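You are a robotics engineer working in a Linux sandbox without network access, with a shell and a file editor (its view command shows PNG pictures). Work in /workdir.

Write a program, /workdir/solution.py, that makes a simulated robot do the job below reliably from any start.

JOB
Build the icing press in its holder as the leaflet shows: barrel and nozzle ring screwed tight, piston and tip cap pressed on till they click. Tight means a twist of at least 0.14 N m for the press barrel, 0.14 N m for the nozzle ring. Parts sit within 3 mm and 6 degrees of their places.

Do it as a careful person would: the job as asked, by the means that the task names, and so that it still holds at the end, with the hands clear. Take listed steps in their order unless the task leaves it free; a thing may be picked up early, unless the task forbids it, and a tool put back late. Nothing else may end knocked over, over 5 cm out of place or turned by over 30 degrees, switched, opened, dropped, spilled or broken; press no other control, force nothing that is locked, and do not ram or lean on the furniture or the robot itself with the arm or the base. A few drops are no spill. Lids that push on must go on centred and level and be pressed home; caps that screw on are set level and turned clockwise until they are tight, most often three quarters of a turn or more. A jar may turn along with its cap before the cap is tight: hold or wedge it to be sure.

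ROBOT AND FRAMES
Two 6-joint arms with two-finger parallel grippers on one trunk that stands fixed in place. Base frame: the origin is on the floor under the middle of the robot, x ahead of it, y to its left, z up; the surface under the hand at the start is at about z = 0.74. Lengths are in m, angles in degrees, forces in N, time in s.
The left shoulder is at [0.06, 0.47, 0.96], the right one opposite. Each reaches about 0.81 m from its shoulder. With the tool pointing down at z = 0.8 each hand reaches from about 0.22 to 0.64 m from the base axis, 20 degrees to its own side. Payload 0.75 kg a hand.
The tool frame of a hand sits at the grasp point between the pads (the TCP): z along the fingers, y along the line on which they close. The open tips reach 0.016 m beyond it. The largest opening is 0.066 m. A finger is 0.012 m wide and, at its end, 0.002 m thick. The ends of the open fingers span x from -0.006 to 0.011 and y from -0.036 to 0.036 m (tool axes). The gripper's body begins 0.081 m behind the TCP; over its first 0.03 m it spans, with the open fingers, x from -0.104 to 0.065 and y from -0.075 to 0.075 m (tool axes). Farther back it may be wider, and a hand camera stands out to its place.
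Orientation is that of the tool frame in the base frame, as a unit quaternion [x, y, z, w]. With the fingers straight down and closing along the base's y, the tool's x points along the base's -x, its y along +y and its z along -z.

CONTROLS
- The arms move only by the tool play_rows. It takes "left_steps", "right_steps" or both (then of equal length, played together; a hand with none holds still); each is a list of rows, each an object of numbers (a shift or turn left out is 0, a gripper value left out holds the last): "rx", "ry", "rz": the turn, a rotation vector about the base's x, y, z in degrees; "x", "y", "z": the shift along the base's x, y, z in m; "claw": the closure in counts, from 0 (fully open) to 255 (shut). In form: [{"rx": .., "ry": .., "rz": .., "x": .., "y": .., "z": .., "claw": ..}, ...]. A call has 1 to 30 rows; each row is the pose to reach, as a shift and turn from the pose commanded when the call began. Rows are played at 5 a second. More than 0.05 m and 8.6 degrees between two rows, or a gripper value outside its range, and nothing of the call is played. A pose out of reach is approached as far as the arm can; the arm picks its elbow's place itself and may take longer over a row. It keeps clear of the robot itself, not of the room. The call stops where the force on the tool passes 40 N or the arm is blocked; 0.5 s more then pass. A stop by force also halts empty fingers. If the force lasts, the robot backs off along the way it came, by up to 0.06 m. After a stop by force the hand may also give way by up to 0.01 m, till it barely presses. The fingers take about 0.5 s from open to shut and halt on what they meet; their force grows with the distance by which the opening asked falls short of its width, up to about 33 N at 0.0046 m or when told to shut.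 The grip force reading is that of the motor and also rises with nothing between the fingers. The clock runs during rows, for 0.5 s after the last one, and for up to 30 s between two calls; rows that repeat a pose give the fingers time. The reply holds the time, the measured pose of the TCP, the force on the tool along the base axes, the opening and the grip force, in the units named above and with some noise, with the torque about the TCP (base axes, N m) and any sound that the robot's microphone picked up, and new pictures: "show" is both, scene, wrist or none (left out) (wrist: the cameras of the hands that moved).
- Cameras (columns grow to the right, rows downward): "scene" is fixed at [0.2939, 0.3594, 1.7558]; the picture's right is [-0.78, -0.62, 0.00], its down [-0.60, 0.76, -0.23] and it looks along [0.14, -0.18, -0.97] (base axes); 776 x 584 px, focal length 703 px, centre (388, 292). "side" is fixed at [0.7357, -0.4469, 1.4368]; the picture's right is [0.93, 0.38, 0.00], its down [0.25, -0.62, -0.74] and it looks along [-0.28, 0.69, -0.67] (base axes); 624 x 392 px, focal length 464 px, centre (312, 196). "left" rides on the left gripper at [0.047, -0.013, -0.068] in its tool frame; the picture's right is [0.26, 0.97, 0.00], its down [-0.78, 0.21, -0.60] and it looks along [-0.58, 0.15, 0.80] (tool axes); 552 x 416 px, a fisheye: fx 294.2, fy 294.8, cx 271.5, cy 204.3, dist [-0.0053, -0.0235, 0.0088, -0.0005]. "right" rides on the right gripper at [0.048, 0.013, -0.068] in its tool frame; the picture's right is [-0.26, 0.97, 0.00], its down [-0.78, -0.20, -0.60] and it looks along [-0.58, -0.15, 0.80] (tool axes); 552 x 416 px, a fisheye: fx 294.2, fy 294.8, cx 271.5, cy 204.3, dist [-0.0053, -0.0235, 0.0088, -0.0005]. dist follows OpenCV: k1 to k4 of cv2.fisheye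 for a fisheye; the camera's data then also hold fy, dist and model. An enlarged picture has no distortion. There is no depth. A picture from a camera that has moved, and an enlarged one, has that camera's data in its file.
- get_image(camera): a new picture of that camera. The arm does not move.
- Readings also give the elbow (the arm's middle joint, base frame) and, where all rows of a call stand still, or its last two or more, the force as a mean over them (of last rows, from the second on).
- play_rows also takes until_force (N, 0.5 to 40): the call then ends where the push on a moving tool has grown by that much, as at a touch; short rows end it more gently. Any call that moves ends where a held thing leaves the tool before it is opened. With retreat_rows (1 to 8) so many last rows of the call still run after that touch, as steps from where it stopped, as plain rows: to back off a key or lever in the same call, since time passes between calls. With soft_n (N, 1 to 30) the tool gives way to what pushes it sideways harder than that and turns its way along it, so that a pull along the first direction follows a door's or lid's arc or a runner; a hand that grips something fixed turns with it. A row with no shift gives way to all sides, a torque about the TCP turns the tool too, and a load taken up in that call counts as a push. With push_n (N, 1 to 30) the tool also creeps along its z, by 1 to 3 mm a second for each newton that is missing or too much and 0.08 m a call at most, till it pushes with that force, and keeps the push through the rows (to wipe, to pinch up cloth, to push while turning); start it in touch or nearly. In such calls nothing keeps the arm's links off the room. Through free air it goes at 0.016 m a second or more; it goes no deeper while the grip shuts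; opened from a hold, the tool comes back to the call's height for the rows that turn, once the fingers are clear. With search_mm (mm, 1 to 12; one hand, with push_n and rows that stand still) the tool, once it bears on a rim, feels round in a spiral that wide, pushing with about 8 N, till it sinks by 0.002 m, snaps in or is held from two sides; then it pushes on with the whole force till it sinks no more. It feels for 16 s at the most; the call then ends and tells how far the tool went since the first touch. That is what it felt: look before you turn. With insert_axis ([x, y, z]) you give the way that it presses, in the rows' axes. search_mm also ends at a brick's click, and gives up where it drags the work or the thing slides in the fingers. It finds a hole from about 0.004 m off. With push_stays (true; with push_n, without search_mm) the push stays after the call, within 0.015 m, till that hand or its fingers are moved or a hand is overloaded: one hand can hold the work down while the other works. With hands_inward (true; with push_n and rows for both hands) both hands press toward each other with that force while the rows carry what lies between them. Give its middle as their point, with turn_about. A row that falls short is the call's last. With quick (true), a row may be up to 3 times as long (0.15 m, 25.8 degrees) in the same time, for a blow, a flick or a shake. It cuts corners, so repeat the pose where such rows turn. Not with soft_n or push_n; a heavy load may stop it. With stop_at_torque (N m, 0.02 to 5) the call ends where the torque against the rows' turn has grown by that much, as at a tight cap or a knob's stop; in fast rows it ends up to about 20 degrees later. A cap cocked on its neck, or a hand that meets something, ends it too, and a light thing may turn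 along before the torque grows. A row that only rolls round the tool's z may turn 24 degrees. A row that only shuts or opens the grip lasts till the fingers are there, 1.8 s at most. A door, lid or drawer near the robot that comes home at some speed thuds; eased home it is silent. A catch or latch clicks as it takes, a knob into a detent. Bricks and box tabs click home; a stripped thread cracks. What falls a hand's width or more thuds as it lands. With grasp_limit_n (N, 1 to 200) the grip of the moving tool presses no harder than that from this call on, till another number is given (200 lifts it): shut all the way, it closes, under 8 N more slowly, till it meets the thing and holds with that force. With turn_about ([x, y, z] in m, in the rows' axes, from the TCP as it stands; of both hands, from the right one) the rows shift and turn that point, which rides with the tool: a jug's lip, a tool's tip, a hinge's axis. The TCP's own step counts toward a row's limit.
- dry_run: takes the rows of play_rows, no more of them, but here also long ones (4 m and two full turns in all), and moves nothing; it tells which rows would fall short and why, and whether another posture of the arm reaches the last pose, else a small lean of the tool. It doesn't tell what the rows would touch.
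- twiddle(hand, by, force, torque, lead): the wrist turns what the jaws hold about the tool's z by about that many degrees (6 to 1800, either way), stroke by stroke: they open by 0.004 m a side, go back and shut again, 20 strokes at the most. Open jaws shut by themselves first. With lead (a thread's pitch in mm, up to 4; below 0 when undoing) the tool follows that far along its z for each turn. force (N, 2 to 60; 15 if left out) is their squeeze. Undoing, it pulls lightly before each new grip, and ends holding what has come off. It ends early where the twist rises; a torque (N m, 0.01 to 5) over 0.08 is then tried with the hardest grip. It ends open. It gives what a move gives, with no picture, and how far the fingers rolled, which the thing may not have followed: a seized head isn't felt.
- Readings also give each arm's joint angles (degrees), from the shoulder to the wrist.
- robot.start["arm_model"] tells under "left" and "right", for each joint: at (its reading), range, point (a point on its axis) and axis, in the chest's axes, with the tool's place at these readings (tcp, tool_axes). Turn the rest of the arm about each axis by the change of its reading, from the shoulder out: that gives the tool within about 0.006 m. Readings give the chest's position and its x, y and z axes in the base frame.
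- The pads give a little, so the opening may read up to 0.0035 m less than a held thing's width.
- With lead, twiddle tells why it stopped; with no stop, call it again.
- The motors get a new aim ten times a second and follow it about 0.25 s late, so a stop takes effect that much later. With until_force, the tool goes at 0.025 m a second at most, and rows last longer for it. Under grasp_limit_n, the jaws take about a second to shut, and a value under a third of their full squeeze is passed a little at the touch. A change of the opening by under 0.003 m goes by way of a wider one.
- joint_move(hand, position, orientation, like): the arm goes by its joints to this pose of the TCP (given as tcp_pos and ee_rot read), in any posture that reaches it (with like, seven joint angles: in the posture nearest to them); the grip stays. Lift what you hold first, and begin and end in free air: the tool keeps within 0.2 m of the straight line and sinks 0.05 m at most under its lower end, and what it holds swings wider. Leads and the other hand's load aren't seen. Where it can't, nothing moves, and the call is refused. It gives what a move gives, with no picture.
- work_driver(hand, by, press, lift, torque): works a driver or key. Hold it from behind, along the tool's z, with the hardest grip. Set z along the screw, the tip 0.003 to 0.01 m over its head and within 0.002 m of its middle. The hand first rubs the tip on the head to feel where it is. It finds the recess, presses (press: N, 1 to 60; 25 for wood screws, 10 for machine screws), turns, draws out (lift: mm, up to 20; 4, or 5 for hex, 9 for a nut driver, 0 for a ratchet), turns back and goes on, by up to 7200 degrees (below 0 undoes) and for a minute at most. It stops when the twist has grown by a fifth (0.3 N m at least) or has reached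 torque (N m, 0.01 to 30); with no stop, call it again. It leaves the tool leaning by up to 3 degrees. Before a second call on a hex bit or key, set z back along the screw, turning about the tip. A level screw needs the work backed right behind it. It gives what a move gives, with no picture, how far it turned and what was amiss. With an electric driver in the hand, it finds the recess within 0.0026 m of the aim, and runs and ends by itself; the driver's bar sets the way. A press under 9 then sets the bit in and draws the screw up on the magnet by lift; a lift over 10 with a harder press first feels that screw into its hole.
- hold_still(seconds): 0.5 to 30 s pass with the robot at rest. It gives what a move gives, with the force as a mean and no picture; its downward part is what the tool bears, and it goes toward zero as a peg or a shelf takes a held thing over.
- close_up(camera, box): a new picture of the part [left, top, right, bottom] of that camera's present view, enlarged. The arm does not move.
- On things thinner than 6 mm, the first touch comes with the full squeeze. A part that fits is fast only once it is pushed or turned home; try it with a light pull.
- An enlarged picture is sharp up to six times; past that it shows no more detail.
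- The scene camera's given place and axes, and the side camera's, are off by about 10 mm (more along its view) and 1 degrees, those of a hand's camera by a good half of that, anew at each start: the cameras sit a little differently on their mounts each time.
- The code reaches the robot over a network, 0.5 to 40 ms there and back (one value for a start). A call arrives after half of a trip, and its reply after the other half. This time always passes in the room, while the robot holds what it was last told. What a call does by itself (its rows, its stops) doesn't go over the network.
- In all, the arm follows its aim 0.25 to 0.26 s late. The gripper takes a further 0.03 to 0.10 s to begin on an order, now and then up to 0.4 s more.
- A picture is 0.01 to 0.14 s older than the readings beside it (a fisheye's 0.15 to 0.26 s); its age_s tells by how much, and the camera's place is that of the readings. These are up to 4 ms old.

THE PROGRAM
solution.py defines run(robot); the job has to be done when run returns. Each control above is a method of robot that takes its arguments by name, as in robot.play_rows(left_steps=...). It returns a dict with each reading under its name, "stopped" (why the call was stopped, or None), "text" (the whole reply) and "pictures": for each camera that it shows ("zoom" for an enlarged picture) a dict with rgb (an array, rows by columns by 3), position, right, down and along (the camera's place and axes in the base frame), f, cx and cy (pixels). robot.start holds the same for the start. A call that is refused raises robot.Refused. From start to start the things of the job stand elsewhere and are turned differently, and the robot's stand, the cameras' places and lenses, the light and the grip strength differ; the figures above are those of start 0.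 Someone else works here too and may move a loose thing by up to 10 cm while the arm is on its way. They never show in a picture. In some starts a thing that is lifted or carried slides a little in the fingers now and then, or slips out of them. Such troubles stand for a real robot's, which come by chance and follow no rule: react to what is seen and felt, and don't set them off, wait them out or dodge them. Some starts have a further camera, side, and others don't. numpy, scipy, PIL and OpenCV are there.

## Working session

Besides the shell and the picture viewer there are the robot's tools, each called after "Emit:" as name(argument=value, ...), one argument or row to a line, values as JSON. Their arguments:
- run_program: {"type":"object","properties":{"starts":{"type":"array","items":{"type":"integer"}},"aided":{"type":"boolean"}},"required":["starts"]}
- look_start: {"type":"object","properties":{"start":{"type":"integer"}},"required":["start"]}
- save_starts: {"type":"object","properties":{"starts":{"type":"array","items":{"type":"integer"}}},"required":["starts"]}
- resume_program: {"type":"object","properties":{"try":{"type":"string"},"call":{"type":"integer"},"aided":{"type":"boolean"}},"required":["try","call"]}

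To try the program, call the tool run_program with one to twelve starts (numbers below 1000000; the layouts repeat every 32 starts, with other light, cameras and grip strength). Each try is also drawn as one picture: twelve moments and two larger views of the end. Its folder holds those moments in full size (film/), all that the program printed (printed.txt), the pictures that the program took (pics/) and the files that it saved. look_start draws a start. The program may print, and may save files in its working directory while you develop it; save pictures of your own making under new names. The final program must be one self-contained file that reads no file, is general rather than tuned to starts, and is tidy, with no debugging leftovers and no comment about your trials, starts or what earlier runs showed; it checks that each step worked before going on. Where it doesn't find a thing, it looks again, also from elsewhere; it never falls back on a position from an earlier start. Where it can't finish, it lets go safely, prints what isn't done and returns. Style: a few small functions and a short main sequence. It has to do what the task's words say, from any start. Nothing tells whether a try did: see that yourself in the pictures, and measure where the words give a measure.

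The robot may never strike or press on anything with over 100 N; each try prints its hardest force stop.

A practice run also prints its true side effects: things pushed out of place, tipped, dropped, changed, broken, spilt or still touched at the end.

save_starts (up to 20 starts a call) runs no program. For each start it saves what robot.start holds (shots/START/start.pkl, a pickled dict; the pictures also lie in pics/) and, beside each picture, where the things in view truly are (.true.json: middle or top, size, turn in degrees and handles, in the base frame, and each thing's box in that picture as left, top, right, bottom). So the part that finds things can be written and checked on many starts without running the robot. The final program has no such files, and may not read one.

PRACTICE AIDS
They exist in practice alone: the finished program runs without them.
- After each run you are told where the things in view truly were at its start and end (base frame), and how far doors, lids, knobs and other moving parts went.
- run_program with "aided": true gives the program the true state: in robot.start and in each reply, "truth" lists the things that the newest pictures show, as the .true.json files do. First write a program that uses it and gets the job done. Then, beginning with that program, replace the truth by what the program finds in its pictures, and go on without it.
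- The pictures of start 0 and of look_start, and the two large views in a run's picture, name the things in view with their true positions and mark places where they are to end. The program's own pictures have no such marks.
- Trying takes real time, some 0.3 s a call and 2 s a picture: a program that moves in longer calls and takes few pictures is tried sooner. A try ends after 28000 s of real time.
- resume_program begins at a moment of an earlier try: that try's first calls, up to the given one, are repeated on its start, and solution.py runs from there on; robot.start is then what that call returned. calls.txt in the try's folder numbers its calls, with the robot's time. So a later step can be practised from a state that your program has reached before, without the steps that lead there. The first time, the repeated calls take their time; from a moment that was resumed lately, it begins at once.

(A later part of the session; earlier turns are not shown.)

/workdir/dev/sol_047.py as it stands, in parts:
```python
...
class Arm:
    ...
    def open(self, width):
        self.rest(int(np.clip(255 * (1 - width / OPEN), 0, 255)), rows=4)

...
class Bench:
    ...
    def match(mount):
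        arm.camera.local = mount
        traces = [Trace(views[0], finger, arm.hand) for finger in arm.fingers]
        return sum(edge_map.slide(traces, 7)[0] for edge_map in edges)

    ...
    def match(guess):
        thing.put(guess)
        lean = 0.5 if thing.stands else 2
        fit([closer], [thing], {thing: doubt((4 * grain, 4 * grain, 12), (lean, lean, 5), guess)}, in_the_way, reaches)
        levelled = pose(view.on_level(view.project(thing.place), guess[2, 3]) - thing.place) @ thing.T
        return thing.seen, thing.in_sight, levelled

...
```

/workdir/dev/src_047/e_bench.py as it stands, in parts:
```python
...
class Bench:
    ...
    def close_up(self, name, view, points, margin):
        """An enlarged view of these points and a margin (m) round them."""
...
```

```bash
cd /workdir && grep -n "def plan_strokes" -A45 src/f_plan.py; cat src/e_bench.py; cat mk; ls dev
```

```text
192:def plan_strokes(bench, thing):
193-    """Arm, tilt, first heading and sweep of the clockwise strokes that turn a thing most easily."""
194-    part, points, plans = PARTS[thing.name], obstacles(bench, [thing]), []
195-    for arm in bench.arms:
196-        for tilt, row in zip(TILTS, strains(arm, part, pose(thing.place), points, RISE)):
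197-            for first in np.flatnonzero(row < 60):
198-                costs = row[first - np.arange(len(row))]
199-                for count in range(2, np.r_[costs < 60, False].argmin()):
200-                    cost = np.mean(costs[:count + 1] ** 2) ** 0.5 + 100 / count + 15 * abs(tilt)
201-                    plans.append((cost, arm, tilt, TURNS[first], TURNS[count]))
202-    if not plans:
203-        raise Setback(f"no arm can turn the {thing.name}")
204-    return min(plans, key=lambda plan: plan[0])[1:]
205-
206-
207-def travel(bench, arm, goal):
208-    """Takes the tool up, across and down to a pose, high enough to clear everything."""
209-    held, q = bench.held(arm), arm.joints_for(goal)
210-    if abs(q - q.clip(LOWEST, HIGHEST)).max() > 15 * DEG:
211-        raise Setback(f"the {arm.side} arm cannot get there")
212-    points, load = obstacles(bench, held), apply(inv(arm.tool.T), corners(held[0])) if held else TIP[None]
213-
214-    def above(T, height):
215-        return arm.joints_for(up(height - T[2, 3]) @ T).clip(LOWEST, HIGHEST)
216-
217-    def merit(height):
218-        way = np.linspace(above(arm.tool.T, height), above(goal, height), 20)
219-        return min(0.035, *(room(arm, q, arm.width, points, load) for q in way)) - 0.02 * height
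220-
221-    lowest = max(arm.tool.place[2], goal[2, 3])
222-    height = max(np.arange(lowest, max(1.12, lowest + 0.01), 0.03), key=merit)
223-    arm.glide([above(arm.tool.T, z) for z in np.linspace(arm.tool.place[2], height, 4)[1:]]
224-              + [above(goal, z) for z in np.linspace(height, goal[2, 3], 4)])
225-
226-
227-def park(bench, arm, outward=15 * DEG):
228-    if norm(arm.tool.place - parked(arm, outward)[:3, 3]) > 0.06:
229-        travel(bench, arm, parked(arm, outward))
230-
231-
232-def stand_off(bench, arm, T, target):
233-    """This pose of the tool, drawn back and lifted over the parts if its camera would look past the target."""
234-    def aside(T):
235-        return unit(apply(inv(T @ arm.camera.local), target))[1] < -np.sin(27 * DEG)
236-
237-    if aside(T):


# ---------------------------------------------------------------- what is where

class Bench:
    """The robot and what it knows about the things on the table."""

    def __init__(self, robot):
        self.robot = robot
        self.arms = [Arm(robot, side) for side in ("left", "right")]
        self.things = {name: Frame(pose(), None, solids, name) for name, solids in SOLIDS.items()}
        self.clutter = [Frame(pose(), None, solids, name) for name, solids in CLUTTER.items()]
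        self.holder, self.done, self.guesses = self.things["holder"], [], 0
        self.cameras = {name: Frame(camera_pose(robot.start["pictures"][name]))
                        for name in ("scene", "side") if name in robot.start["pictures"]}

    def known(self):
        return [thing for thing in self.things.values() if thing.home is not None]

    def held(self, arm):
        return [thing for thing in self.things.values() if thing.parent is arm.tool]

    def pick(self, arm, thing):
        """Notes that the fingers have closed on a thing."""
        thing.put(thing.T, arm.tool)
        thing.local = squared(thing.local, handle(thing).grip)

    def release(self, thing, base):
        """Notes that a thing was let go on the table, or on a base, where it rights and centres itself."""
        thing.put(thing.T, base)
        if thing.stands:
            thing.local = upright(thing.local)
        if base:
            thing.local[:2, 3] = 0

    def lose(self, thing):
        """Notes that a thing has fallen somewhere, in any posture; the search begins where it last rested."""
        thing.put(thing.home)
        thing.fell = True

    def tick_off(self, thing):
        self.done.append(thing)
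        if PARTS[thing.name].fastening:
            thing.local = up(PARTS[thing.name].seat)

    def picture(self, name, camera):
        reply = self.robot.get_image(camera=name)
        return View(reply["pictures"][name], camera)

    def close_up(self, name, view, points, margin):
        """An enlarged view of these points and a margin (m) round them."""
        pixels = view.project(points)
        half = np.ptp(pixels, axis=0) / 2 + margin * view.scale(points).max()
        half = view.size * np.clip((half / view.size).max(), 1 / 12, 0.49)
        middle = ((pixels.min(0) + pixels.max(0)) / 2).clip(half, view.size - half)
        frame = np.r_[middle - half, middle + half].astype(int).tolist()
        return View(self.robot.close_up(camera=name, box=frame)["pictures"]["zoom"], view.camera)

    def overview(self, name):
        """A picture from a fixed camera, whose pose is first brought in line with the things already known."""
        view = self.picture(name, self.cameras[name])
        if len(self.known()) > 3:
            slide_camera(view, view.camera, self.known(), (), 3 * DEG, 3 * MM, np.arange(-2, 3) * DEG)
            fit([view], self.known(), {view.camera: doubt(15, 1.5)}, (), (10, 6, 4))
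        return view

    def leeway(self, thing):
        """How far a thing may be from where it is believed to be."""
        if thing is self.holder:
            return doubt((1.5, 1.5, 0.05), (0, 0, 1.5))
        if not thing.parent and thing.stands:
            # The barrel's top comes so near the camera that a slight error in the hand's height spoils its match.
            return doubt((3, 3, 4 if thing.name == "barrel" else 0.05), (0, 0, 12))
        if not thing.parent:
            return doubt((3, 3, 0.4), (1.5, 1.5, 12), thing.T)
        if thing in self.done:
            play = 0.05 if PARTS[thing.name].fastening else 0.5
            return doubt((play, play, 0.05), (play, play, 12))
        if thing.rides_on(self.holder):
            return doubt((1.5, 1.5, 2), (3, 3, 12))
        nip = inv(thing.local) @ pose(TIP)
        R = nip[:3, :3]
        carry = np.block([[R, np.cross(nip[:3, 3], R, axis=0)], [0 * R, R]])
        return carry @ doubt((2.5, 0.3, 2.5), (0.8, 6, 2)) @ carry.T

    def look(self, arm, *targets):
        """Fits the hand and all things to what the hand's camera shows, with a closer look at each target."""
        things = self.known()
        for thing in things:
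            if thing in self.done or not thing.parent and thing.stands:
                thing.local = upright(thing.local)
                thing.local[2, 3] = PARTS[thing.name].seat if thing.parent else TABLE
            elif not thing.parent:
                thing.local = up(TABLE - corners(thing)[:, 2].min()) @ thing.local
        standing = [thing for thing in things if thing.parent is not arm.tool]
        doubts = {thing: self.leeway(thing) for thing in things}
        for _ in range(3):
            arm.rest()
            wide, doubts[arm.tool] = self.picture(arm.side, arm.camera), arm.doubt()
            believed = {frame: frame.local for frame in doubts}
            take_bearings(wide, arm, standing, things + arm.hand)
            views = [wide] + [self.close_up(arm.side, wide, corners(target), 5 * MM) for target in targets]
            if norm(wide.along - views[-1].along) < 0.1 * DEG:
                break
        loose = {frame: doubts[frame] for frame in doubts if not frame.parent}
        fit([wide], standing, loose, things + arm.hand, (5, 3), believed)
        fit(views, things, doubts, arm.hand, (2.5, 1.2), believed)
        if targets[0].seen < 0.85:
            refit(views, targets[0], believed[targets[0]], doubts[targets[0]], things + arm.hand)
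            fit(views, things, doubts, arm.hand, (1.2,), believed)
        if any(thing.seen > 0.5 for thing in standing):
            arm.learn()
        else:
            for frame in [arm.tool, *standing]:
                frame.local = believed[frame]
        return views


def take_bearings(view, arm, landmarks, others):
    """Roughly places the tool by the landmarks in its camera's view, searching as widely as its pose is in doubt."""
    believed, leeway, results = arm.tool.local, arm.doubt(), []
    spread = np.sqrt(np.diag(leeway)) @ [1.5, 1.5, 1.5, 0.3, 0.3, 0.3]
    if spread > DEG:
        slide_camera(view, arm.tool, landmarks, others, 2.5 * spread, 3 * MM, spread * np.linspace(-1.5, 1.5, 7))
        for arm.tool.local, reaches in ((believed, (5,)), (arm.tool.local, (5,)), (arm.tool.local, (12, 5))):
            fit([view], landmarks, {arm.tool: leeway}, others, reaches, {arm.tool: believed})
            results.append((sum(thing.seen * thing.in_sight for thing in landmarks), arm.tool.local))
        arm.tool.local = max(results, key=lambda result: result[0])[1]


def corners(thing, T=None):
    return apply(thing.T if T is None else T, np.vstack([solid.corner for solid in thing.solids]))


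def middle(thing, T):
    return apply(T, (0, 0, HEIGHT[thing.name] / 2))


def handle(thing):
    return (PARTS if thing.stands else FALLEN)[thing.name]


def squared(T, height):
    """A part's pose in the tool's frame once the fingers, closing on it at this height, have centred and squared it."""
    nip = apply(T, (0, 0, height))
    return pose(nip * [1, 0, 1], np.arcsin(T[1, 2]) * unit(np.cross((0, 1, 0), T[:3, 2]))) @ pose(-nip) @ T


def resting(thing, turn, tilt):
    """The pose of a thing that is so turned and tilted and touches the level 0, with its middle over the origin."""
    T = yawed(turn) @ pitched(tilt)
    return pose(-np.r_[middle(thing, T)[:2], min(corners(thing, T)[:, 2].min(), 0)]) @ T


def find_mount(arm, views):
    """Finds how the camera sits on the hand from where it sees the open fingers, in front of several backgrounds."""
    given, edges, results = arm.camera.local, [EdgeMap(view, 4) for view in views], []

    def match(mount):
        arm.camera.local = mount
        traces = [Trace(views[0], finger, arm.hand) for finger in arm.fingers]
        return sum(edge_map.slide(traces, 7)[0] for edge_map in edges)

    shifts = itertools.product(range(-12, 13, 4), range(-12, 13, 4), range(-24, 25, 4))
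    guesses = [given @ pose(np.array(shift) * MM) for shift in shifts if np.abs(shift) @ (1, 1, 0.5) <= 24]
    for arm.camera.local in sorted(guesses, key=match)[-4:]:
        fit(views, arm.fingers, {arm.camera: doubt((4, 4, 8), 0.4)}, arm.hand, (6, 4, 3, 2, 1.5, 1),
            {arm.camera: given})
        results.append((min(finger.seen for finger in arm.fingers), arm.camera.local))
    seen, arm.camera.local = max(results, key=lambda result: result[0])
    if seen < 0.5:
        raise Setback(f"the {arm.side} camera does not show the fingers")


def facing(arm, bearing, distance, height, turn=0.0, tilt=0.0):
    """A pose of the tool, told as seen from the shoulder."""
    return (pose((*arm.shoulder[:2], height), (0, 0, bearing)) @ pose((distance, 0, 0), (0, 0, turn))
            @ pitched(np.pi - tilt))


def parked(arm, outward=15 * DEG):
    return facing(arm, np.sign(arm.shoulder[1]) * outward, 0.22, 1.02)
#!/bin/bash
# mk [extra files]: concatenates src + dev hooks + extras into solution.py
cd /workdir; cat src/*.py dev/hooks.py "$@" > solution.py; python -m py_compile solution.py
ba.py
base0.py
dbg.py
dims.py
dz.py
ed.py
fr.py
hooks.py
k1.py
k2.py
k3.py
kin0.py
lay.pkl
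layouts.py
ll.py
m1.pkl
m1.py
m2.py
m3.pkl
m3.py
m4.py
m5.pkl
m5.py
m6.py
m7.py
m8.py
mo1.py
mo2.py
mont.py
mounts.pkl
n1.py
n2.py
pc.py
reach.py
rp.py
s0.py
s1.py
s10.py
s11.py
s12.py
s13.py
s2.py
s3.py
s4.py
s5.py
s6.py
s7.py
s8.py
s9.py
sol_028.py
sol_029.py
sol_031.py
sol_034.py
sol_036.py
sol_038.py
sol_042.py
sol_044.py
sol_047.py
src_031
src_037
src_042
src_044
src_047
st.py
t1.py
t10.py
t11.py
t12.py
t13.py
t14.py
t2.py
t3.py
t4.py
t5.py
t6.py
t7.py
t8.py
t9.py
ve.py
wrap1.py
x1.py
x10.py
x11.py
x12.py
x13.py
x14.py
x15.py
x16.py
x2.py
x3.py
x4.py
x5.py
x6.py
x7.py
x8.py
x9.py
yw.py
```

```bash
cd /workdir && cat dev/hooks.py && cat dev/x16.py dev/x15.py | head -80; cat lg; ls runs | cut -c1-3 | uniq -c | tail -15; wc -l runs/04[2-6]*/printed.txt runs/038*/printed.txt | tail -50
cat > solution.py <<'E'
def run(robot):
    print(robot.start["text"])
    r = robot.get_image(camera="scene")
    for t in r.get("truth") or []:
        print(t)
    robot.close_up(camera="scene", box=[270, 130, 400, 290])
    robot.get_image(camera="left")
E
```

```text
# ---- development hooks
import time as _t, pickle as _pk, os as _os
_LOG=open('log.txt','w',buffering=1); _T0=_t.time(); _S=dict(n=0,calls=0,truth={},t=0)
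np.set_printoptions(formatter={'float':lambda x:f'{x:.1f}'},linewidth=250)
NAMES={'press leaflet':'leaflet','press holder':'holder','plunger':'plunger','winged press head':'head','piston':'piston','piston seal':'seal','press barrel':'barrel','star nozzle':'nozzle','nozzle ring':'ring','tip cap':'cap'}
def log(*a): print(f"[{_S['calls']} {_S['t']:.0f}s r{_t.time()-_T0:.0f}]",*a,file=_LOG)
def mmdeg(T): return twist(T)/np.r_[[MM]*3,[DEG]*3]
def lean(T): return np.r_[T[:3,3]/MM,T[:2,2]/DEG]
def draw(view,bodies,others=(),size=460):
    tr=[Trace(view,b,[*bodies,*others]) for b in bodies]; tr=[t.measure(1.2*MM) for t in tr if len(t.points)>3]
    k=size/view.size.max()
    im=cv2.warpAffine(view.rgb,np.array([[k,0,0],[0,k,0]]),(size,size),flags=cv2.INTER_CUBIC)
    for t in tr:
        g,b=t.misfit(.2*MM)
        for u,ok in zip(t.pixels,b>.5): cv2.circle(im,tuple(np.rint(u*k*16).astype(int).tolist()),14,(0,255,0) if ok else (255,0,255),-1,cv2.LINE_AA,4)
    return im
class Spy:
    def __init__(s,r): s._r=r; s.start=r.start; s.Refused=r.Refused; s.note(r.start)
    def note(s,o):
        for t in o.get('truth') or []: _S['truth'][NAMES.get(t['name'],t['name'])]=t
        _S['t']=o.get('time_s',_S['t'])
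        x={k:v for k,v in o.items() if not k.startswith(('left','right','chest')) and k not in('text','time_s','truth','pictures','arm_model','stops so far') and v}
        if x: log('REPLY',x)
    def __getattr__(s,n):
        def f(**k):
            o=getattr(s._r,n)(**k); _S['calls']+=1; s.note(o); return o
        return f
def _wrap(owner,name,after):
    g=owner if isinstance(owner,dict) else None
    if g is not None and name not in g: return
    f=g[name] if g is not None else getattr(owner,name)
    def w(*a,**k):
        r=f(*a,**k); after(r,*a,**k); return r
    if g is not None: g[name]=w
    else: setattr(owner,name,w)
def _tr(th):
    t=_S['truth'].get(th.name);h=_S['truth'].get('holder')
    return f" TRUE {(np.array(t['centre'][:2])-h['centre'][:2])/MM} z{(t['foot_top_z'][0]-TABLE)/MM:.0f} tilt{t['tilt']}" if t and h else ''
def _look(views,b,arm,*targets,**k):
    _S['n']+=1; o=pose(-b.holder.place)
    log(f"look{_S['n']}",arm.side[0],f'w{arm.width/MM:.1f}',' | '.join(f"{t.name} {t.seen:.2f}/{t.in_sight} {lean(o@t.T)}"+('' if t.stands else f' t{tilt_of(t.T):.0f}')+(f" inhand {lean(t.local)}" if t.parent is arm.tool else '')+_tr(t) for t in targets),' '.join(f'{t.name[:3]}{t.seen:.1f}' for t in b.things.values() if t.in_sight>25 and (t.seen<.5 or t is b.holder and len(targets)>1)))
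    if 0:
        _os.makedirs('dbg',exist_ok=True)
        cv2.imwrite(f"dbg/{_S['n']}.jpg",np.hstack([draw(v,[*b.things.values(),*arm.fingers],arm.hand) for v in views])[...,::-1])
_wrap(Bench,'look',_look)
G=globals()
_wrap(G,'calibrate',lambda r,b,a:log('calib',a.side,a.error[:6]/DEG,a.error[6:8],a.error[8:14]/MM,a.error[14:]/DEG))
_wrap(G,'find_mount',lambda r,a,v:log('mount',a.side,mmdeg(a.camera.local),[float(round(f.seen,2)) for f in a.fingers]))
_wrap(G,'plan_carry',lambda r,b,t,*a:log('PLAN',t.name,r[0].side,f'tilt {np.degrees(np.arcsin(-r[1][2,0])):.0f}',r[0].joints_for(t.T@r[1])/DEG,None if r[2] is None else mmdeg(r[2])))
_wrap(G,'plan_clearing',lambda r,b,t:r and log('CHECKPOINT CLEAR',t.name,r[0].side,f'tilt {np.degrees(np.arcsin(-r[1][2,0])):.0f}',r[2][:2,3]/MM))
def tilt_of(T): return np.degrees(np.arccos(np.clip(T[2,2],-1,1)))
_wrap(G,'plan_turn',lambda r,b,t:log('TURN',t.name,r[0].side,f'{tilt_of(t.T):.0f}->{tilt_of(r[2]):.0f}',*[f"w{np.degrees(np.arcsin(-T[2,:2]))} q{r[0].joints_for(T)/DEG}" for T in (t.T@r[1],r[2]@r[1])],r[2][:2,3]/MM))
_wrap(G,'lower',lambda r,a,g,*x,**k:log(f'lowered',r,-a.miss(g)[0]/MM,a.force))
_wrap(G,'stroke',lambda r,a,*x,**k:log(f'stroke',r,f'{a.twisting():.2f}',a.force))
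_wrap(G,'plan_strokes',lambda r,b,t:log('STROKES',t.name,r[0].side,np.array(r[1:])/DEG))
def _frames(b): return {**b.things,**{c.name:c for c in b.clutter},**b.cameras,**{a.side:a.tool for a in b.arms},**{a.side+'cam':a.camera for a in b.arms}}
def checkpoint(b,tag):
    fr=_frames(b);nm={id(f):n for n,f in fr.items()}
    st=dict(fr={n:(f.local,nm.get(id(f.parent)),f.home) for n,f in fr.items()},done=[t.name for t in b.done],truth=_S['truth'],calls=_S['calls'],
            arms=[{k:v for k,v in vars(a).items() if isinstance(v,(np.ndarray,float))} for a in b.arms])
    _pk.dump(st,open(f"ck/{_S['calls']}.pkl",'wb'))
    if tag: log('CHECKPOINT',tag)
_os.makedirs('ck',exist_ok=True)
_wrap(Bench,'__init__',lambda r,b,robot:_pk.dump({**robot.start,'pictures':{n:{k:v for k,v in p.items() if k!='rgb'} for n,p in robot.start['pictures'].items()}},open('ck/start.pkl','wb')))
def restore(robot,path):
    st=_pk.load(open(path,'rb'));sp=Spy(robot);real=sp.start;own=path.split('/ck/')[0]+'/ck/start.pkl';sp.start=_pk.load(open(own if _os.path.exists(own) else f"/workdir/shots/{int(path.split('_start')[1].split('/')[0])%32}/start.pkl",'rb'));b=Bench(sp);fr=_frames(b)
    for n,(T,p,*h) in st['fr'].items(): fr[n].local,fr[n].parent,fr[n].home=T,fr.get(p),(h or [T])[0]
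    b.done=[b.things[n] for n in st.get('done',[n for n in PARTS if b.things[n].rides_on(b.holder)])]
    _S['truth']=st['truth'];_S['calls']=st['calls'];r=sp.hold_still(seconds=.5)
    for a,v in zip(b.arms,st['arms']): vars(a).update(v);a.read(r);a.meant=a.q if a.meant is None else a.meant
    return b
_wrap(G,'centre',lambda r,b:checkpoint(b,'centred'))
_wrap(G,'mount',lambda r,b,p:checkpoint(b,p.name))
_wrap(Bench,'look',lambda r,b,*a,**k:checkpoint(b,None))
_wrap(G,'confirm',lambda r,b,c,v,t,T:log('confirm',c,t.name,r>1,f'{t.seen:.2f}/{t.in_sight}',t.place[:2]/MM,(_S['truth'].get(t.name) or {}).get('centre')))
_wrap(G,'survey',lambda r,b,n:[log('calib',a.side,a.error[:6]/DEG,a.error[6:8],a.error[8:14]/MM,a.error[14:]/DEG) for a in b.arms])
_wrap(Setback,'__init__',lambda r,s,m:log('SETBACK',m))
_PL=open('plays.txt','w',buffering=1)
_wrap(Arm,'play',lambda r,a,*x,**k:print(_S['calls'],int(a.side=='right'),*np.r_[a.aim/DEG,a.q/DEG,a.force,a.torque,a.width/MM,0,a.tool.place/MM,a.twisting()].round(3),file=_PL))
import traceback as _tb
_run=run
def run(robot):
    try: _run(Spy(robot))
    except Exception: log('CRASH',_tb.format_exc(limit=-4)); raise
    log('END')
def carry_on(robot,path,first=None):
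    try:
        b=restore(robot,'/workdir/runs/'+path);names=list(PARTS)
        if first: first(b)
        for n in names[len(b.done):]: mount(b,PARTS[n])
        centre(b);retreat(b)
    except Exception: log('CRASH',_tb.format_exc(limit=-4))
    log('END')

# fault injection: sets parts down beside the base plate and takes them from there
def run(robot):
    b=Bench(Spy(robot));get_ready(b);rs=np.random.RandomState(int(b.holder.place[0]*1e7)%99991);n=0
    for name in rs.permutation(list(PARTS)):
        th,part=b.things[name],PARTS[name];pts=obstacles(b,[th]);plans=[];home=th.T
        for a in b.arms:
            tk=strains(a,part,th.T,pts,RISE)
            for y in rs.uniform(-.1,.3,3):
                spot=pose((.16+a.error[8]+.03+min(th.solids[0].knots[:,0].max(),.03),y,TABLE),(0,0,np.pi/2))
                if tk.min()<40 and norm(pts[:,:2]-spot[:2,3],axis=1).min()>.08: plans.append((*best_grasp(part,tk,strains(a,part,spot,pts,RISE)),a,spot))
        if not plans or min(p[0] for p in plans)>100: log('CHECKPOINT skip',name);continue
        c,tilt,turn,a,spot=min(plans,key=lambda p:p[0])
        try:
            take(b,a,th,grasp(part,tilt,turn));put_down(b,a,th,spot);log('CHECKPOINT WALL',name,round(c),round(tilt/DEG),_S['truth'][name]['centre'])
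            retreat(b);survey(b,[th])
            a,hold,place=plan_carry(b,th,b.holder.T@up(.1),RISE);take(b,a,th,hold);log('CHECKPOINT GOT',name)
            put_down(b,a,th,place if place is not None else pose(free_spots(obstacles(b,[th]),th)[0]))
        except Setback: retreat(b);survey(b,[th])
        n+=1
        if n==3: break
    retreat(b);log('END');raise SystemExit('test over')

def run(robot):
    b=Bench(robot);arm=b.arms[0]
    arm.reset_aim(arm.joints_for(pose((0.33,0.15,0.95))@pitched(np.pi)))
    arm.open(42*MM)
    f=open('probe.txt','w')
    def probe(T):
        start=links(arm.shoulder,arm.aim)[2]
        rows=[]
        for TT in (up(0.93-T[2,3])@T,*[up(h)@T for h in np.arange(0.12,-0.001,-0.005)]):
            step=np.r_[TT[:3,3]-start[:3,3],twist(TT@inv(start))[3:]/DEG]
            rows.append(dict(zip(("x","y","z","rx","ry","rz"),step.tolist())))
        return robot.dry_run(left_steps=rows)
    for x in (0.18,0.2,0.22,0.24,0.26,0.28):
        for tilt,turn in ((0,-90),(0,0),(0,-45),(-25,0),(-40,0)):
            T=pose((x,0.15,TABLE))@grasp(PARTS['cap'],tilt*DEG,turn*DEG)
            try: r=probe(T)
            except robot.Refused as e: r={'text':'REFUSED '+str(e)}
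            print(x,tilt,turn,{k:v for k,v in r.items() if k not in('pictures','truth')},file=f)
    f.close()
#!/bin/bash
# lg RUN [from] [count]: compact log
sed 's/inhand/ih/; s/ [0-9]*s r[0-9]*\]/]/; s/TRUE/T/g; s/\.0\b//g; s/look/L/' /workdir/runs/$1*/log.txt | awk -v f=${2:-0} '{n=substr($1,2)+0} n>=f || $1 !~ /^\[/' | head -${3:-60} | cut -c1-${W:-210}
      6 033
     12 034
      1 035
     12 036
     10 037
     12 038
      3 039
     12 040
      1 041
     12 042
      8 043
     12 044
      1 045
      6 046
     12 047
    9 runs/042_start184/printed.txt
    9 runs/042_start185/printed.txt
    9 runs/042_start186/printed.txt
   11 runs/042_start187/printed.txt
    9 runs/042_start188/printed.txt
    9 runs/042_start189/printed.txt
    9 runs/042_start190/printed.txt
   11 runs/042_start210/printed.txt
    9 runs/042_start211/printed.txt
    9 runs/042_start212/printed.txt
   11 runs/043_start101/printed.txt
   14 runs/043_start102/printed.txt
   12 runs/043_start105/printed.txt
   14 runs/043_start108/printed.txt
   17 runs/043_start113/printed.txt
    9 runs/043_start96/printed.txt
   10 runs/043_start97/printed.txt
   12 runs/043_start99/printed.txt
   11 runs/044_start256/printed.txt
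   10 runs/044_start257/printed.txt
   10 runs/044_start258/printed.txt
   19 runs/044_start259/printed.txt
    9 runs/044_start260/printed.txt
    9 runs/044_start261/printed.txt
   11 runs/044_start262/printed.txt
   10 runs/044_start263/printed.txt
   15 runs/044_start264/printed.txt
    9 runs/044_start265/printed.txt
    9 runs/044_start266/printed.txt
    9 runs/044_start267/printed.txt
    0 runs/045_start3/printed.txt
    1 runs/046_start12/printed.txt
    1 runs/046_start21/printed.txt
    1 runs/046_start26/printed.txt
    1 runs/046_start3/printed.txt
    1 runs/046_start30/printed.txt
    1 runs/046_start7/printed.txt
    9 runs/038_start131/printed.txt
    9 runs/038_start132/printed.txt
    9 runs/038_start134/printed.txt
   11 runs/038_start139/printed.txt
    9 runs/038_start140/printed.txt
    9 runs/038_start142/printed.txt
   11 runs/038_start143/printed.txt
    9 runs/038_start145/printed.txt
   10 runs/038_start146/printed.txt
   12 runs/038_start147/printed.txt
    5 runs/038_start148/printed.txt
   10 runs/038_start150/printed.txt
  461 total
```

Emit:
resume_program(
  try="047_start279",
  call=1420,
  aided=true,
)

```text
start 279: the program ran to its end; ended at 1731 s after 3 calls; force stops 0; side effects: press ring is still touched; picture: runs/048_start279/film.png
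truly, at the start (base frame, m): press holder middle [0.582, 0.105, 0.774], turned -89.0 degrees; plunger middle [0.586, 0.241, 0.789], turned 132.0 degrees; winged press head middle [0.446, -0.197, 0.75], turned -65.0 degrees; piston seal middle [0.257, -0.018, 0.744], turned -89.0 degrees; star nozzle middle [0.502, -0.033, 0.76], turned -62.0 degrees; piston middle [0.286, 0.123, 0.75], turned 171.0 degrees; press barrel middle [0.464, 0.064, 0.793], turned 38.0 degrees; nozzle ring middle [0.455, 0.199, 0.749], turned 19.0 degrees; tip cap middle [0.366, 0.083, 0.75], turned -127.0 degrees
truly, at the end (base frame, m): press holder middle [0.582, 0.105, 0.774], turned -90.0 degrees; plunger middle [0.582, 0.106, 0.813], turned 171.0 degrees; winged press head middle [0.581, 0.107, 0.818], turned -112.0 degrees; piston seal middle [0.581, 0.107, 0.867], turned 5.0 degrees; star nozzle middle [0.579, 0.108, 0.94], turned -60.0 degrees; piston middle [0.581, 0.107, 0.864], turned -68.0 degrees; press barrel middle [0.58, 0.107, 0.871], turned -30.0 degrees; nozzle ring middle [0.579, 0.108, 0.918], turned -93.0 degrees; tip cap middle [0.366, 0.083, 0.75], turned -127.0 degrees; press leaflet middle [0.781, 0.134, 0.873], turned -95.0 degrees; cake tin middle [0.57, -0.41, 0.777], turned -90.0 degrees
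time_s: 1731.2
left_tcp_pos: [0.5769, 0.107, 0.9331]
left_ee_rot: [0.109, 0.949, -0.043, 0.294]
left_ft_force: [2.9, -3.0, 4.4]
left_ft_torque: [0.01, -0.09, 0.05]
left_gripper_width: 0.0423
left_grasp_force: 33.1
left_joint angles: [39.3, 38.5, 0.0, 63.1, -18.4, 47.9, 34.9]
left_elbow: [0.2399, 0.3221, 1.1581]
right_tcp_pos: [0.2729, -0.5468, 1.0157]
right_ee_rot: [0.147, 0.989, 0.0, 0.016]
right_ft_force: [0.4, -0.5, 0.0]
right_ft_torque: [-0.02, 0.01, -0.02]
right_gripper_width: 0.0658
right_grasp_force: 0.1
right_joint angles: [-20.2, -25.8, 0.0, 123.6, 0.4, 80.5, -3.4]
right_elbow: [-0.012, -0.4428, 1.2559]
left joints allow a turn about the tool's z of: [210.0, -140.0]
chest position: [0.0, -0.0002, 0.96]
chest axes: [[1.0, 0.0, 0.0001], [0.0, 1.0, 0.0], [-0.0001, 0.0, 1.0]]
{'name': 'press holder', 'centre': [0.582, 0.105, 0.774], 'size': [0.16, 0.11, 0.068], 'yaw': -90.0, 'tilt': 0, 'foot_top_z': [0.74, 0.808]}
{'name': 'plunger', 'centre': [0.582, 0.106, 0.813], 'size': [0.034, 0.034, 0.098], 'yaw': 171.0, 'tilt': 1, 'foot_top_z': [0.764, 0.863]}
{'name': 'winged press head', 'centre': [0.581, 0.107, 0.818], 'size': [0.128, 0.054, 0.02], 'yaw': -112.0, 'tilt': 1, 'foot_top_z': [0.807, 0.829]}
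{'name': 'piston seal', 'centre': [0.581, 0.107, 0.867], 'size': [0.041, 0.041, 0.008], 'yaw': 5.0, 'tilt': 1, 'foot_top_z': [0.862, 0.871]}
{'name': 'star nozzle', 'centre': [0.579, 0.108, 0.94], 'size': [0.032, 0.032, 0.04], 'yaw': -60.0, 'tilt': 1, 'foot_top_z': [0.92, 0.961]}
{'name': 'piston', 'centre': [0.581, 0.107, 0.864], 'size': [0.039, 0.039, 0.02], 'yaw': -68.0, 'tilt': 1, 'foot_top_z': [0.853, 0.874]}
{'name': 'press barrel', 'centre': [0.58, 0.107, 0.871], 'size': [0.054, 0.054, 0.106], 'yaw': -30.0, 'tilt': 1, 'foot_top_z': [0.818, 0.925]}
{'name': 'nozzle ring', 'centre': [0.579, 0.108, 0.918], 'size': [0.044, 0.044, 0.018], 'yaw': -93.0, 'tilt': 1, 'foot_top_z': [0.908, 0.928]}
{'name': 'tip cap', 'centre': [0.366, 0.083, 0.75], 'size': [0.026, 0.026, 0.02], 'yaw': -127.0, 'tilt': 0, 'foot_top_z': [0.74, 0.76]}
{'name': 'press leaflet', 'centre': [0.781, 0.134, 0.873], 'size': [0.42, 0.193, 0.265], 'yaw': -95.0, 'tilt': 0, 'foot_top_z': [0.74, 1.005]}
{'name': 'cake tin', 'centre': [0.57, -0.41, 0.777], 'size': [0.21, 0.207, 0.075], 'yaw': -90.0, 'tilt': 0, 'foot_top_z': [0.74, 0.815]}
```

```bash
cd /workdir && cp dev/sol_047.py solution.py && cat > dev/cl.py <<'E'
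import glob,re,sys,numpy as np
np.set_printoptions(formatter={'float':lambda x:f'{x:.1f}'},linewidth=250)
for pat in sys.argv[1:]:
  for d in sorted(glob.glob(f'/workdir/runs/{pat}*')):
    try: P=np.loadtxt(d+'/plays.txt')
    except Exception: continue
    cur=None;out=[]
    for l in open(d+'/log.txt'):
        m=re.match(r'\[(\d+) .*?\] (STROKES|stroke) (.*)',l)
        if not m: continue
        if m[2]=='STROKES': cur=[m[3],[],[]];out.append(cur);continue
        i=np.flatnonzero(P[:,0]==int(m[1]))[0];j=i
        while abs(P[j-1,20]-P[i,20])<2.5: j-=1
        z=P[j:i+1,24]-P[j,24];cur[1].append(z.max());cur[2].append(z.min())
    for c in out: print(d[-12:].replace('start',''),c[0],'up',np.array(c[1]),'dn',f'{min(c[2] or [0]):.1f}')
E
python dev/cl.py 042 043 038
```

```text
042_147 barrel right [29.0 90.0 90.0] up [0.0 0.0 0.0 0.0 0.0 0.0 0.0 0.0 0.0] dn -1.9
042_147 ring right [29.0 90.0 90.0] up [0.0 0.0 0.0 0.2 0.0 0.0 0.0 0.0 0.0] dn -1.1
042_183 barrel left [34.0 15.0 90.0] up [0.1 0.0 0.6 0.6 0.6 0.2 0.3 1.0 0.0] dn -3.5
042_183 ring left [44.0 15.0 105.0] up [0.3 0.4 0.1 0.5 0.0 0.0 0.3] dn -3.3
042_184 barrel left [0.0 120.0 315.0] up [0.0 0.0 0.0] dn -3.4
042_184 ring left [0.0 120.0 315.0] up [0.0 0.0 0.1] dn -3.1
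042_185 barrel left [0.0 150.0 315.0] up [0.0 0.0 0.0] dn -3.4
042_185 ring left [0.0 150.0 315.0] up [0.0 0.0 0.0] dn -3.0
042_186 barrel left [34.0 15.0 105.0] up [0.0 0.2 0.0 0.0 0.0 0.0 0.0] dn -2.0
042_186 ring left [29.0 0.0 90.0] up [0.5 0.1 0.0 0.0 0.0 0.1 0.0 0.0 0.0] dn -1.6
042_187 barrel left [0.0 105.0 300.0] up [0.0 0.0 0.0] dn -2.9
042_187 ring left [0.0 105.0 300.0] up [0.0 0.8 0.0] dn -3.5
042_188 barrel left [0.0 120.0 315.0] up [0.0 0.0 0.0] dn -3.3
042_188 ring left [0.0 120.0 315.0] up [0.0 0.0 0.0] dn -2.9
042_189 barrel left [0.0 105.0 300.0] up [0.0 0.0 0.1] dn -3.3
042_189 ring left [0.0 105.0 315.0] up [0.0 0.1 0.0] dn -3.2
042_190 barrel left [0.0 105.0 315.0] up [0.0 0.0 0.0] dn -4.2
042_190 ring left [0.0 105.0 315.0] up [0.0 0.0 0.0] dn -3.5
042_210 barrel left [0.0 120.0 300.0] up [0.0 0.1 0.0] dn -3.2
042_210 ring left [0.0 120.0 300.0] up [0.4 0.0 0.0] dn -2.9
042_211 barrel right [29.0 105.0 105.0] up [0.0 0.0 0.0 0.0 0.0 0.0 0.0] dn -3.4
042_211 ring right [29.0 90.0 90.0] up [0.0 0.0 0.0 0.0 0.0 0.0 0.0 0.0] dn -1.4
042_212 barrel left [0.0 135.0 315.0] up [0.1 0.0 0.2] dn -5.2
042_212 ring left [0.0 135.0 315.0] up [0.0 0.0 0.0] dn -2.8
043_101 barrel left [0.0 120.0 300.0] up [0.0 0.0 0.3] dn -2.9
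043_102 barrel left [0.0 105.0 300.0] up [0.0 0.0 0.0] dn -3.0
043_102 ring left [0.0 105.0 300.0] up [0.0 0.0 0.0] dn -2.9
043_105 barrel left [29.0 0.0 90.0] up [0.0 0.2 0.0 0.4 0.2 0.1 0.0 0.3 0.0] dn -2.9
043_105 ring left [34.0 0.0 90.0] up [0.4 0.4 0.0 0.1 0.0 0.0 0.0 0.0 0.0] dn -1.2
043_108 barrel left [0.0 105.0 300.0] up [0.0 0.0 0.0] dn -3.2
043_108 ring left [0.0 105.0 300.0] up [0.0 0.0 0.0] dn -3.0
043_113 barrel left [0.0 105.0 300.0] up [0.0 0.0 0.0] dn -3.1
043_113 ring left [0.0 105.0 300.0] up [0.0 0.0 0.1] dn -2.5
/043_97 barrel left [24.0 15.0 120.0] up [0.1 0.1 0.0 0.3 0.8 0.3 0.0] dn -0.5
```

```bash
cd /workdir && cmp solution.py dev/sol_047.py && echo same && ls dev/cl.py && python dev/cl.py 038 037 036 034 2>/dev/null | awk '{print}' | grep -v "\[0.0 [0-9.]* [0-9.]*\] up" | cut -c1-150 | head -60
```

```text
same
dev/cl.py
037_115 barrel right [29.0 105.0 105.0] up [0.0 0.0 1.4 0.0 0.1 1.3 0.0] dn -1.7
037_115 ring right [34.0 105.0 105.0] up [0.0 0.0 0.0 0.0 0.0 0.0 0.1] dn -1.4
036_104 barrel left [34.0 15.0 105.0] up [0.0 0.3 0.5 0.3 0.4 0.0 0.3] dn -5.9
036_104 ring left [34.0 15.0 105.0] up [0.1 0.8 0.1 0.7 0.0 0.0 0.0] dn -3.6
036_105 barrel left [29.0 0.0 90.0] up [0.5 0.0 0.0 0.4 0.0 0.0 0.0 0.0 0.0] dn -0.8
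036_105 ring left [34.0 0.0 90.0] up [0.3 0.2 0.0 0.0 0.0 0.0 0.0 0.0] dn -1.1
036_106 barrel right [34.0 105.0 105.0] up [0.0 0.0 0.0 0.0 0.0 0.0 0.0] dn -4.6
036_106 ring right [34.0 90.0 90.0] up [0.0 0.0 0.0 0.0 0.0 0.0 0.0 0.0] dn -2.3
036_109 barrel left [12.0 30.0 150.0] up [0.0 0.0 0.0 0.0 0.2] dn -2.5
036_109 ring left [18.0 30.0 150.0] up [0.0 0.0 0.0 0.0 0.0] dn -2.5
036_112 barrel right [44.0 75.0 60.0] up [0.1 0.0 0.0 0.0 0.0 0.0 0.0 0.0 0.0 0.0 0.0 0.0 0.0] dn -1.5
036_112 ring left [50.0 0.0 90.0] up [0.0 0.0 0.0 0.0 0.0 0.0 0.0 0.0 0.0] dn -3.4
036_117 ring left [12.0 30.0 150.0] up [0.0 0.0 0.0 0.0 0.0] dn -1.3
036_127 barrel left [24.0 15.0 120.0] up [0.0 0.0 0.1 0.2 0.1 0.5 0.0] dn -3.8
036_127 ring left [29.0 15.0 120.0] up [0.0 0.0 0.0 0.0 0.0 0.0 0.0] dn -2.9
/036_97 barrel left [24.0 15.0 120.0] up [0.0 0.0 0.2 0.0 0.0 0.0] dn -1.1
/036_97 ring left [24.0 15.0 120.0] up [0.0 0.0 0.0 0.0 0.0 0.0 0.0] dn -2.9
/036_98 barrel left [24.0 15.0 135.0] up [0.2 0.0 0.3 0.0 0.0 0.2] dn -0.5
/036_98 ring left [18.0 0.0 105.0] up [0.0 0.0 0.0 0.0 0.0 0.2 0.2] dn -2.8
/034_31 barrel left [24.0 15.0 120.0] up [0.0 0.1 0.0 0.0 0.0 0.0 0.0] dn -1.1
/034_31 ring left [24.0 15.0 105.0] up [0.0 0.0 0.0 0.0 0.0 0.0 0.0] dn -2.5
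/034_86 barrel left [12.0 15.0 135.0] up [0.0 0.0 0.0 0.0 0.0 0.0] dn -3.1
/034_86 ring left [24.0 15.0 135.0] up [0.0 0.0 0.0 0.0 0.0 0.0] dn -2.6
```

```bash
cd /workdir && python - <<'E'
import cv2,glob,numpy as np
fs=sorted(glob.glob('runs/047_start279/film/*.png'))
ims=[]
for i in (3,4,5,6,7,8):
    im=cv2.imread(fs[i]);print(im.shape)
    s=im.shape[1]/776
    c=im[int(140*s):int(290*s),int(265*s):int(415*s)]
    c=cv2.resize(c,(480,480),interpolation=cv2.INTER_CUBIC);c=cv2.convertScaleAbs(c,alpha=1.5);cv2.putText(c,fs[i][-9:-4],(5,20),0,.7,(0,255,255),2);ims.append(c)
cv2.imwrite('view/b.png',np.vstack([np.hstack(ims[:3]),np.hstack(ims[3:])]))
E
grep get_image runs/047_start279/calls.txt | awk '$1>150 && $1<1000 {printf "%s(%d) ",$1,$2}'
```

```text
(400, 640, 3)
(400, 640, 3)
(400, 640, 3)
(400, 640, 3)
(400, 640, 3)
(400, 640, 3)
163(275) 168(280) 181(289) 185(295) 202(308) 212(345) 219(354) 243(389) 257(415) 264(422) 287(439) 293(455) 300(463) 362(517) 379(531) 384(548) 396(568) 401(575) 414(585) 419(596) 427(603) 459(628) 464(640) 469(646) 480(654) 485(664) 489(665) 495(670) 516(687) 524(693) 530(707) 535(713) 555(729) 560(739) 568(749) 604(785) 618(797) 623(808) 628(817) 667(856) 698(895) 728(934) 763(976) 793(1015) 831(1059) 867(1103) 899(1142) 911(1153) 917(1170) 924(1179) 952(1201) 956(1210) 966(1219) 988(1238) 999(1247) 
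```

View /workdir/view/b.png

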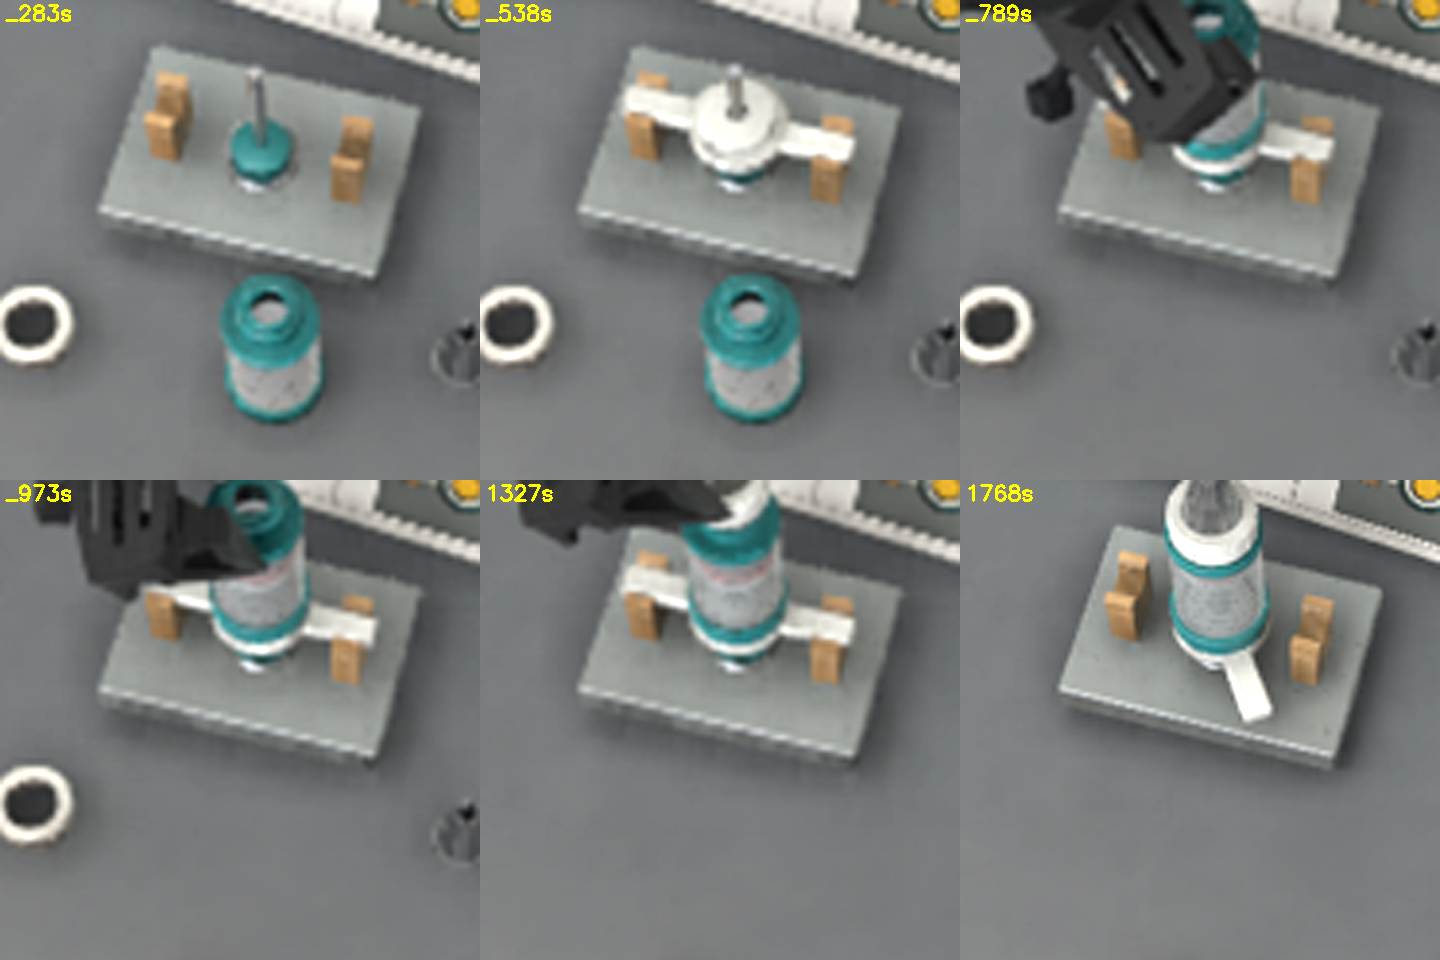

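```bash
cd /workdir && sed -n 1,400p src/c_vision.py | grep -n "^def \|^class " ; grep -n "class Frame" -A40 src/a_geometry.py; grep -n "class View" -A22 src/c_vision.py; grep -n "^def fit" -A12 src/c_vision.py;  grep -n "^def slide_body" -A22 src/c_vision.py; cat runs/047_start279/pics/1220_left.json; python dev/pc.py 047_279 1030 1041 1080 1087 1112 1118
```

```text
5:class View:
47:def hidden(points, eye, bodies):
60:class Trace:
121:def doubt(place, turn, T=np.eye(4)):
127:def fit(views, bodies, doubts, others=(), reaches=(3, 1.2), believed=None):
155:def refit(views, body, believed, leeway, others):
170:def reverse(views, body, others):
184:class EdgeMap:
218:def slide_body(view, body, starts, reach, grain, mask=None, others=()):
230:def slide_in_space(views, body, starts, reach, others):
250:def slide_camera(view, carrier, bodies, others, reach, grain, rolls=(0,)):
264:def camera_pose(picture):
175:class Frame:
176-    """A pose that rides on a parent frame, with the solids that stand in it."""
177-
178-    def __init__(self, local, parent=None, solids=(), name=""):
179-        self.local, self.parent, self.solids, self.name = local, parent, solids, name
180-        self.doubt, self.in_sight, self.seen, self.home, self.fell = None, 0, 0.0, None, False
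181-
182-    @property
183-    def T(self):
184-        return self.parent.T @ self.local if self.parent else self.local
185-
186-    @property
187-    def place(self):
188-        return self.T[:3, 3]
189-
190-    @property
191-    def stands(self):
192-        return self.T[2, 2] > 0.7
193-
194-    def put(self, T, parent=None):
195-        self.local, self.parent = inv(parent.T) @ T if parent else T, parent
196-
197-    def rides_on(self, other):
198-        return self is other or bool(self.parent and self.parent.rides_on(other))
5:class View:
6-    """A picture together with the frame of the camera that took it."""
7-
8-    def __init__(self, picture, camera):
9-        self.camera, self.rgb, self.along = camera, picture["rgb"], np.array(picture["along"])
10-        self.lab = cv2.cvtColor(self.rgb.astype(np.float32) / 255, cv2.COLOR_RGB2Lab)
11-        self.focal = np.array([picture["f"], picture.get("fy", picture["f"])])
12-        self.centre = np.array([picture["cx"], picture["cy"]]) - 0.5
13-        self.fisheye = picture["dist"] if picture.get("model") == "fisheye" else None
14-        self.size = np.array(self.lab.shape[1::-1])
15-
16-    def project(self, points):
17-        p = apply(inv(self.camera.T), points)
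18-        if self.fisheye is None:
19-            return self.centre + self.focal * p[..., :2] / np.maximum(p[..., 2:], 1e-4)
20-        angle = np.arctan2(norm(p[..., :2], axis=-1, keepdims=True), p[..., 2:])
21-        bend = np.polyval([*self.fisheye[::-1], 1], np.minimum(angle, 1.5) ** 2)
22-        return self.centre + self.focal * unit(p[..., :2]) * angle * bend
23-
24-    def ray(self, pixel):
25-        """Direction in the room of a pixel."""
26-        flat = (np.asarray(pixel) - self.centre) / self.focal
27-        if self.fisheye is not None:
127:def fit(views, bodies, doubts, others=(), reaches=(3, 1.2), believed=None):
128-    """Moves the frames in doubts, which are believed to lie about where they are, till the bodies match the views.
129-
130-    Leaves in each frame its remaining doubt, and in each body how many edge samples were in sight and the share seen.
131-    """
132-    frames = list(doubts)
133-    before = [(believed or {}).get(frame, frame.local) for frame in frames]
134-    stiffness = block_diag(*(inv(doubts[frame]) for frame in frames))
135-    for reach in np.array(reaches) * MM:
136-        traces = [Trace(view, body, [*bodies, *others]) for view in views for body in bodies]
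137-        traces = [trace.measure(reach) for trace in traces if len(trace.points) > 3]
138-        for slack in reach * np.array([0.5, 0.35, 0.25, 0.18, 0.14, 0.14]):
139-            drift = np.concatenate([twist(inv(old) @ frame.local) for old, frame in zip(before, frames)])
218:def slide_body(view, body, starts, reach, grain, mask=None, others=()):
219-    """Score and pose of the body's best match at the same height and within reach (m) of each pose, best first."""
220-    edges, results = EdgeMap(view, grain * np.median([view.scale(start[:3, 3]) for start in starts]), mask), []
221-    for start in starts:
222-        trace = Trace(view, Frame(start, None, body.solids), others)
223-        if len(trace.points):
224-            middle = apply(start, trace.points.mean(0))
225-            score, shift = edges.slide([trace], reach * view.scale(middle))
226-            results.append((score, pose(view.on_level(view.project(middle) + shift, middle[2]) - middle) @ start))
227-    return sorted(results, key=lambda result: -result[0])
228-
229-
230-def slide_in_space(views, body, starts, reach, others):
231-    """The body's best match to all views within reach (m) of each pose, best first. The others' edges don't count."""
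232-    shifts, edges, results = np.array(list(itertools.product(np.arange(-reach, reach, 2 * MM), repeat=3))), [], []
233-    for view in views:
234-        mask, grain = np.ones(view.size[::-1], np.uint8), 2 * MM * view.scale(others[0].place)
235-        for trace in (Trace(view, other, others) for other in others):
236-            along = 2 * grain * trace.normals[:, ::-1] * [1, -1]
237-            dashes = np.stack([trace.pixels - along, trace.pixels + along], 1).astype(np.int32)
238-            cv2.polylines(mask, list(dashes), False, 0, int(1.5 * grain))
239-        edges.append(EdgeMap(view, grain, mask))
240-    for start in starts:
{"position": [0.5483, 0.177, 0.9718], "right": [0.8683, 0.4796, -0.1265], "down": [0.2737, -0.2506, 0.9286], "along": [0.4136, -0.841, -0.3489], "f": 294.2, "cx": 271.5, "cy": 204.3, "fy": 294.8, "dist": [-0.0053, -0.0235, 0.0088, -0.0005], "model": "fisheye", "age_s": 0.196}
```

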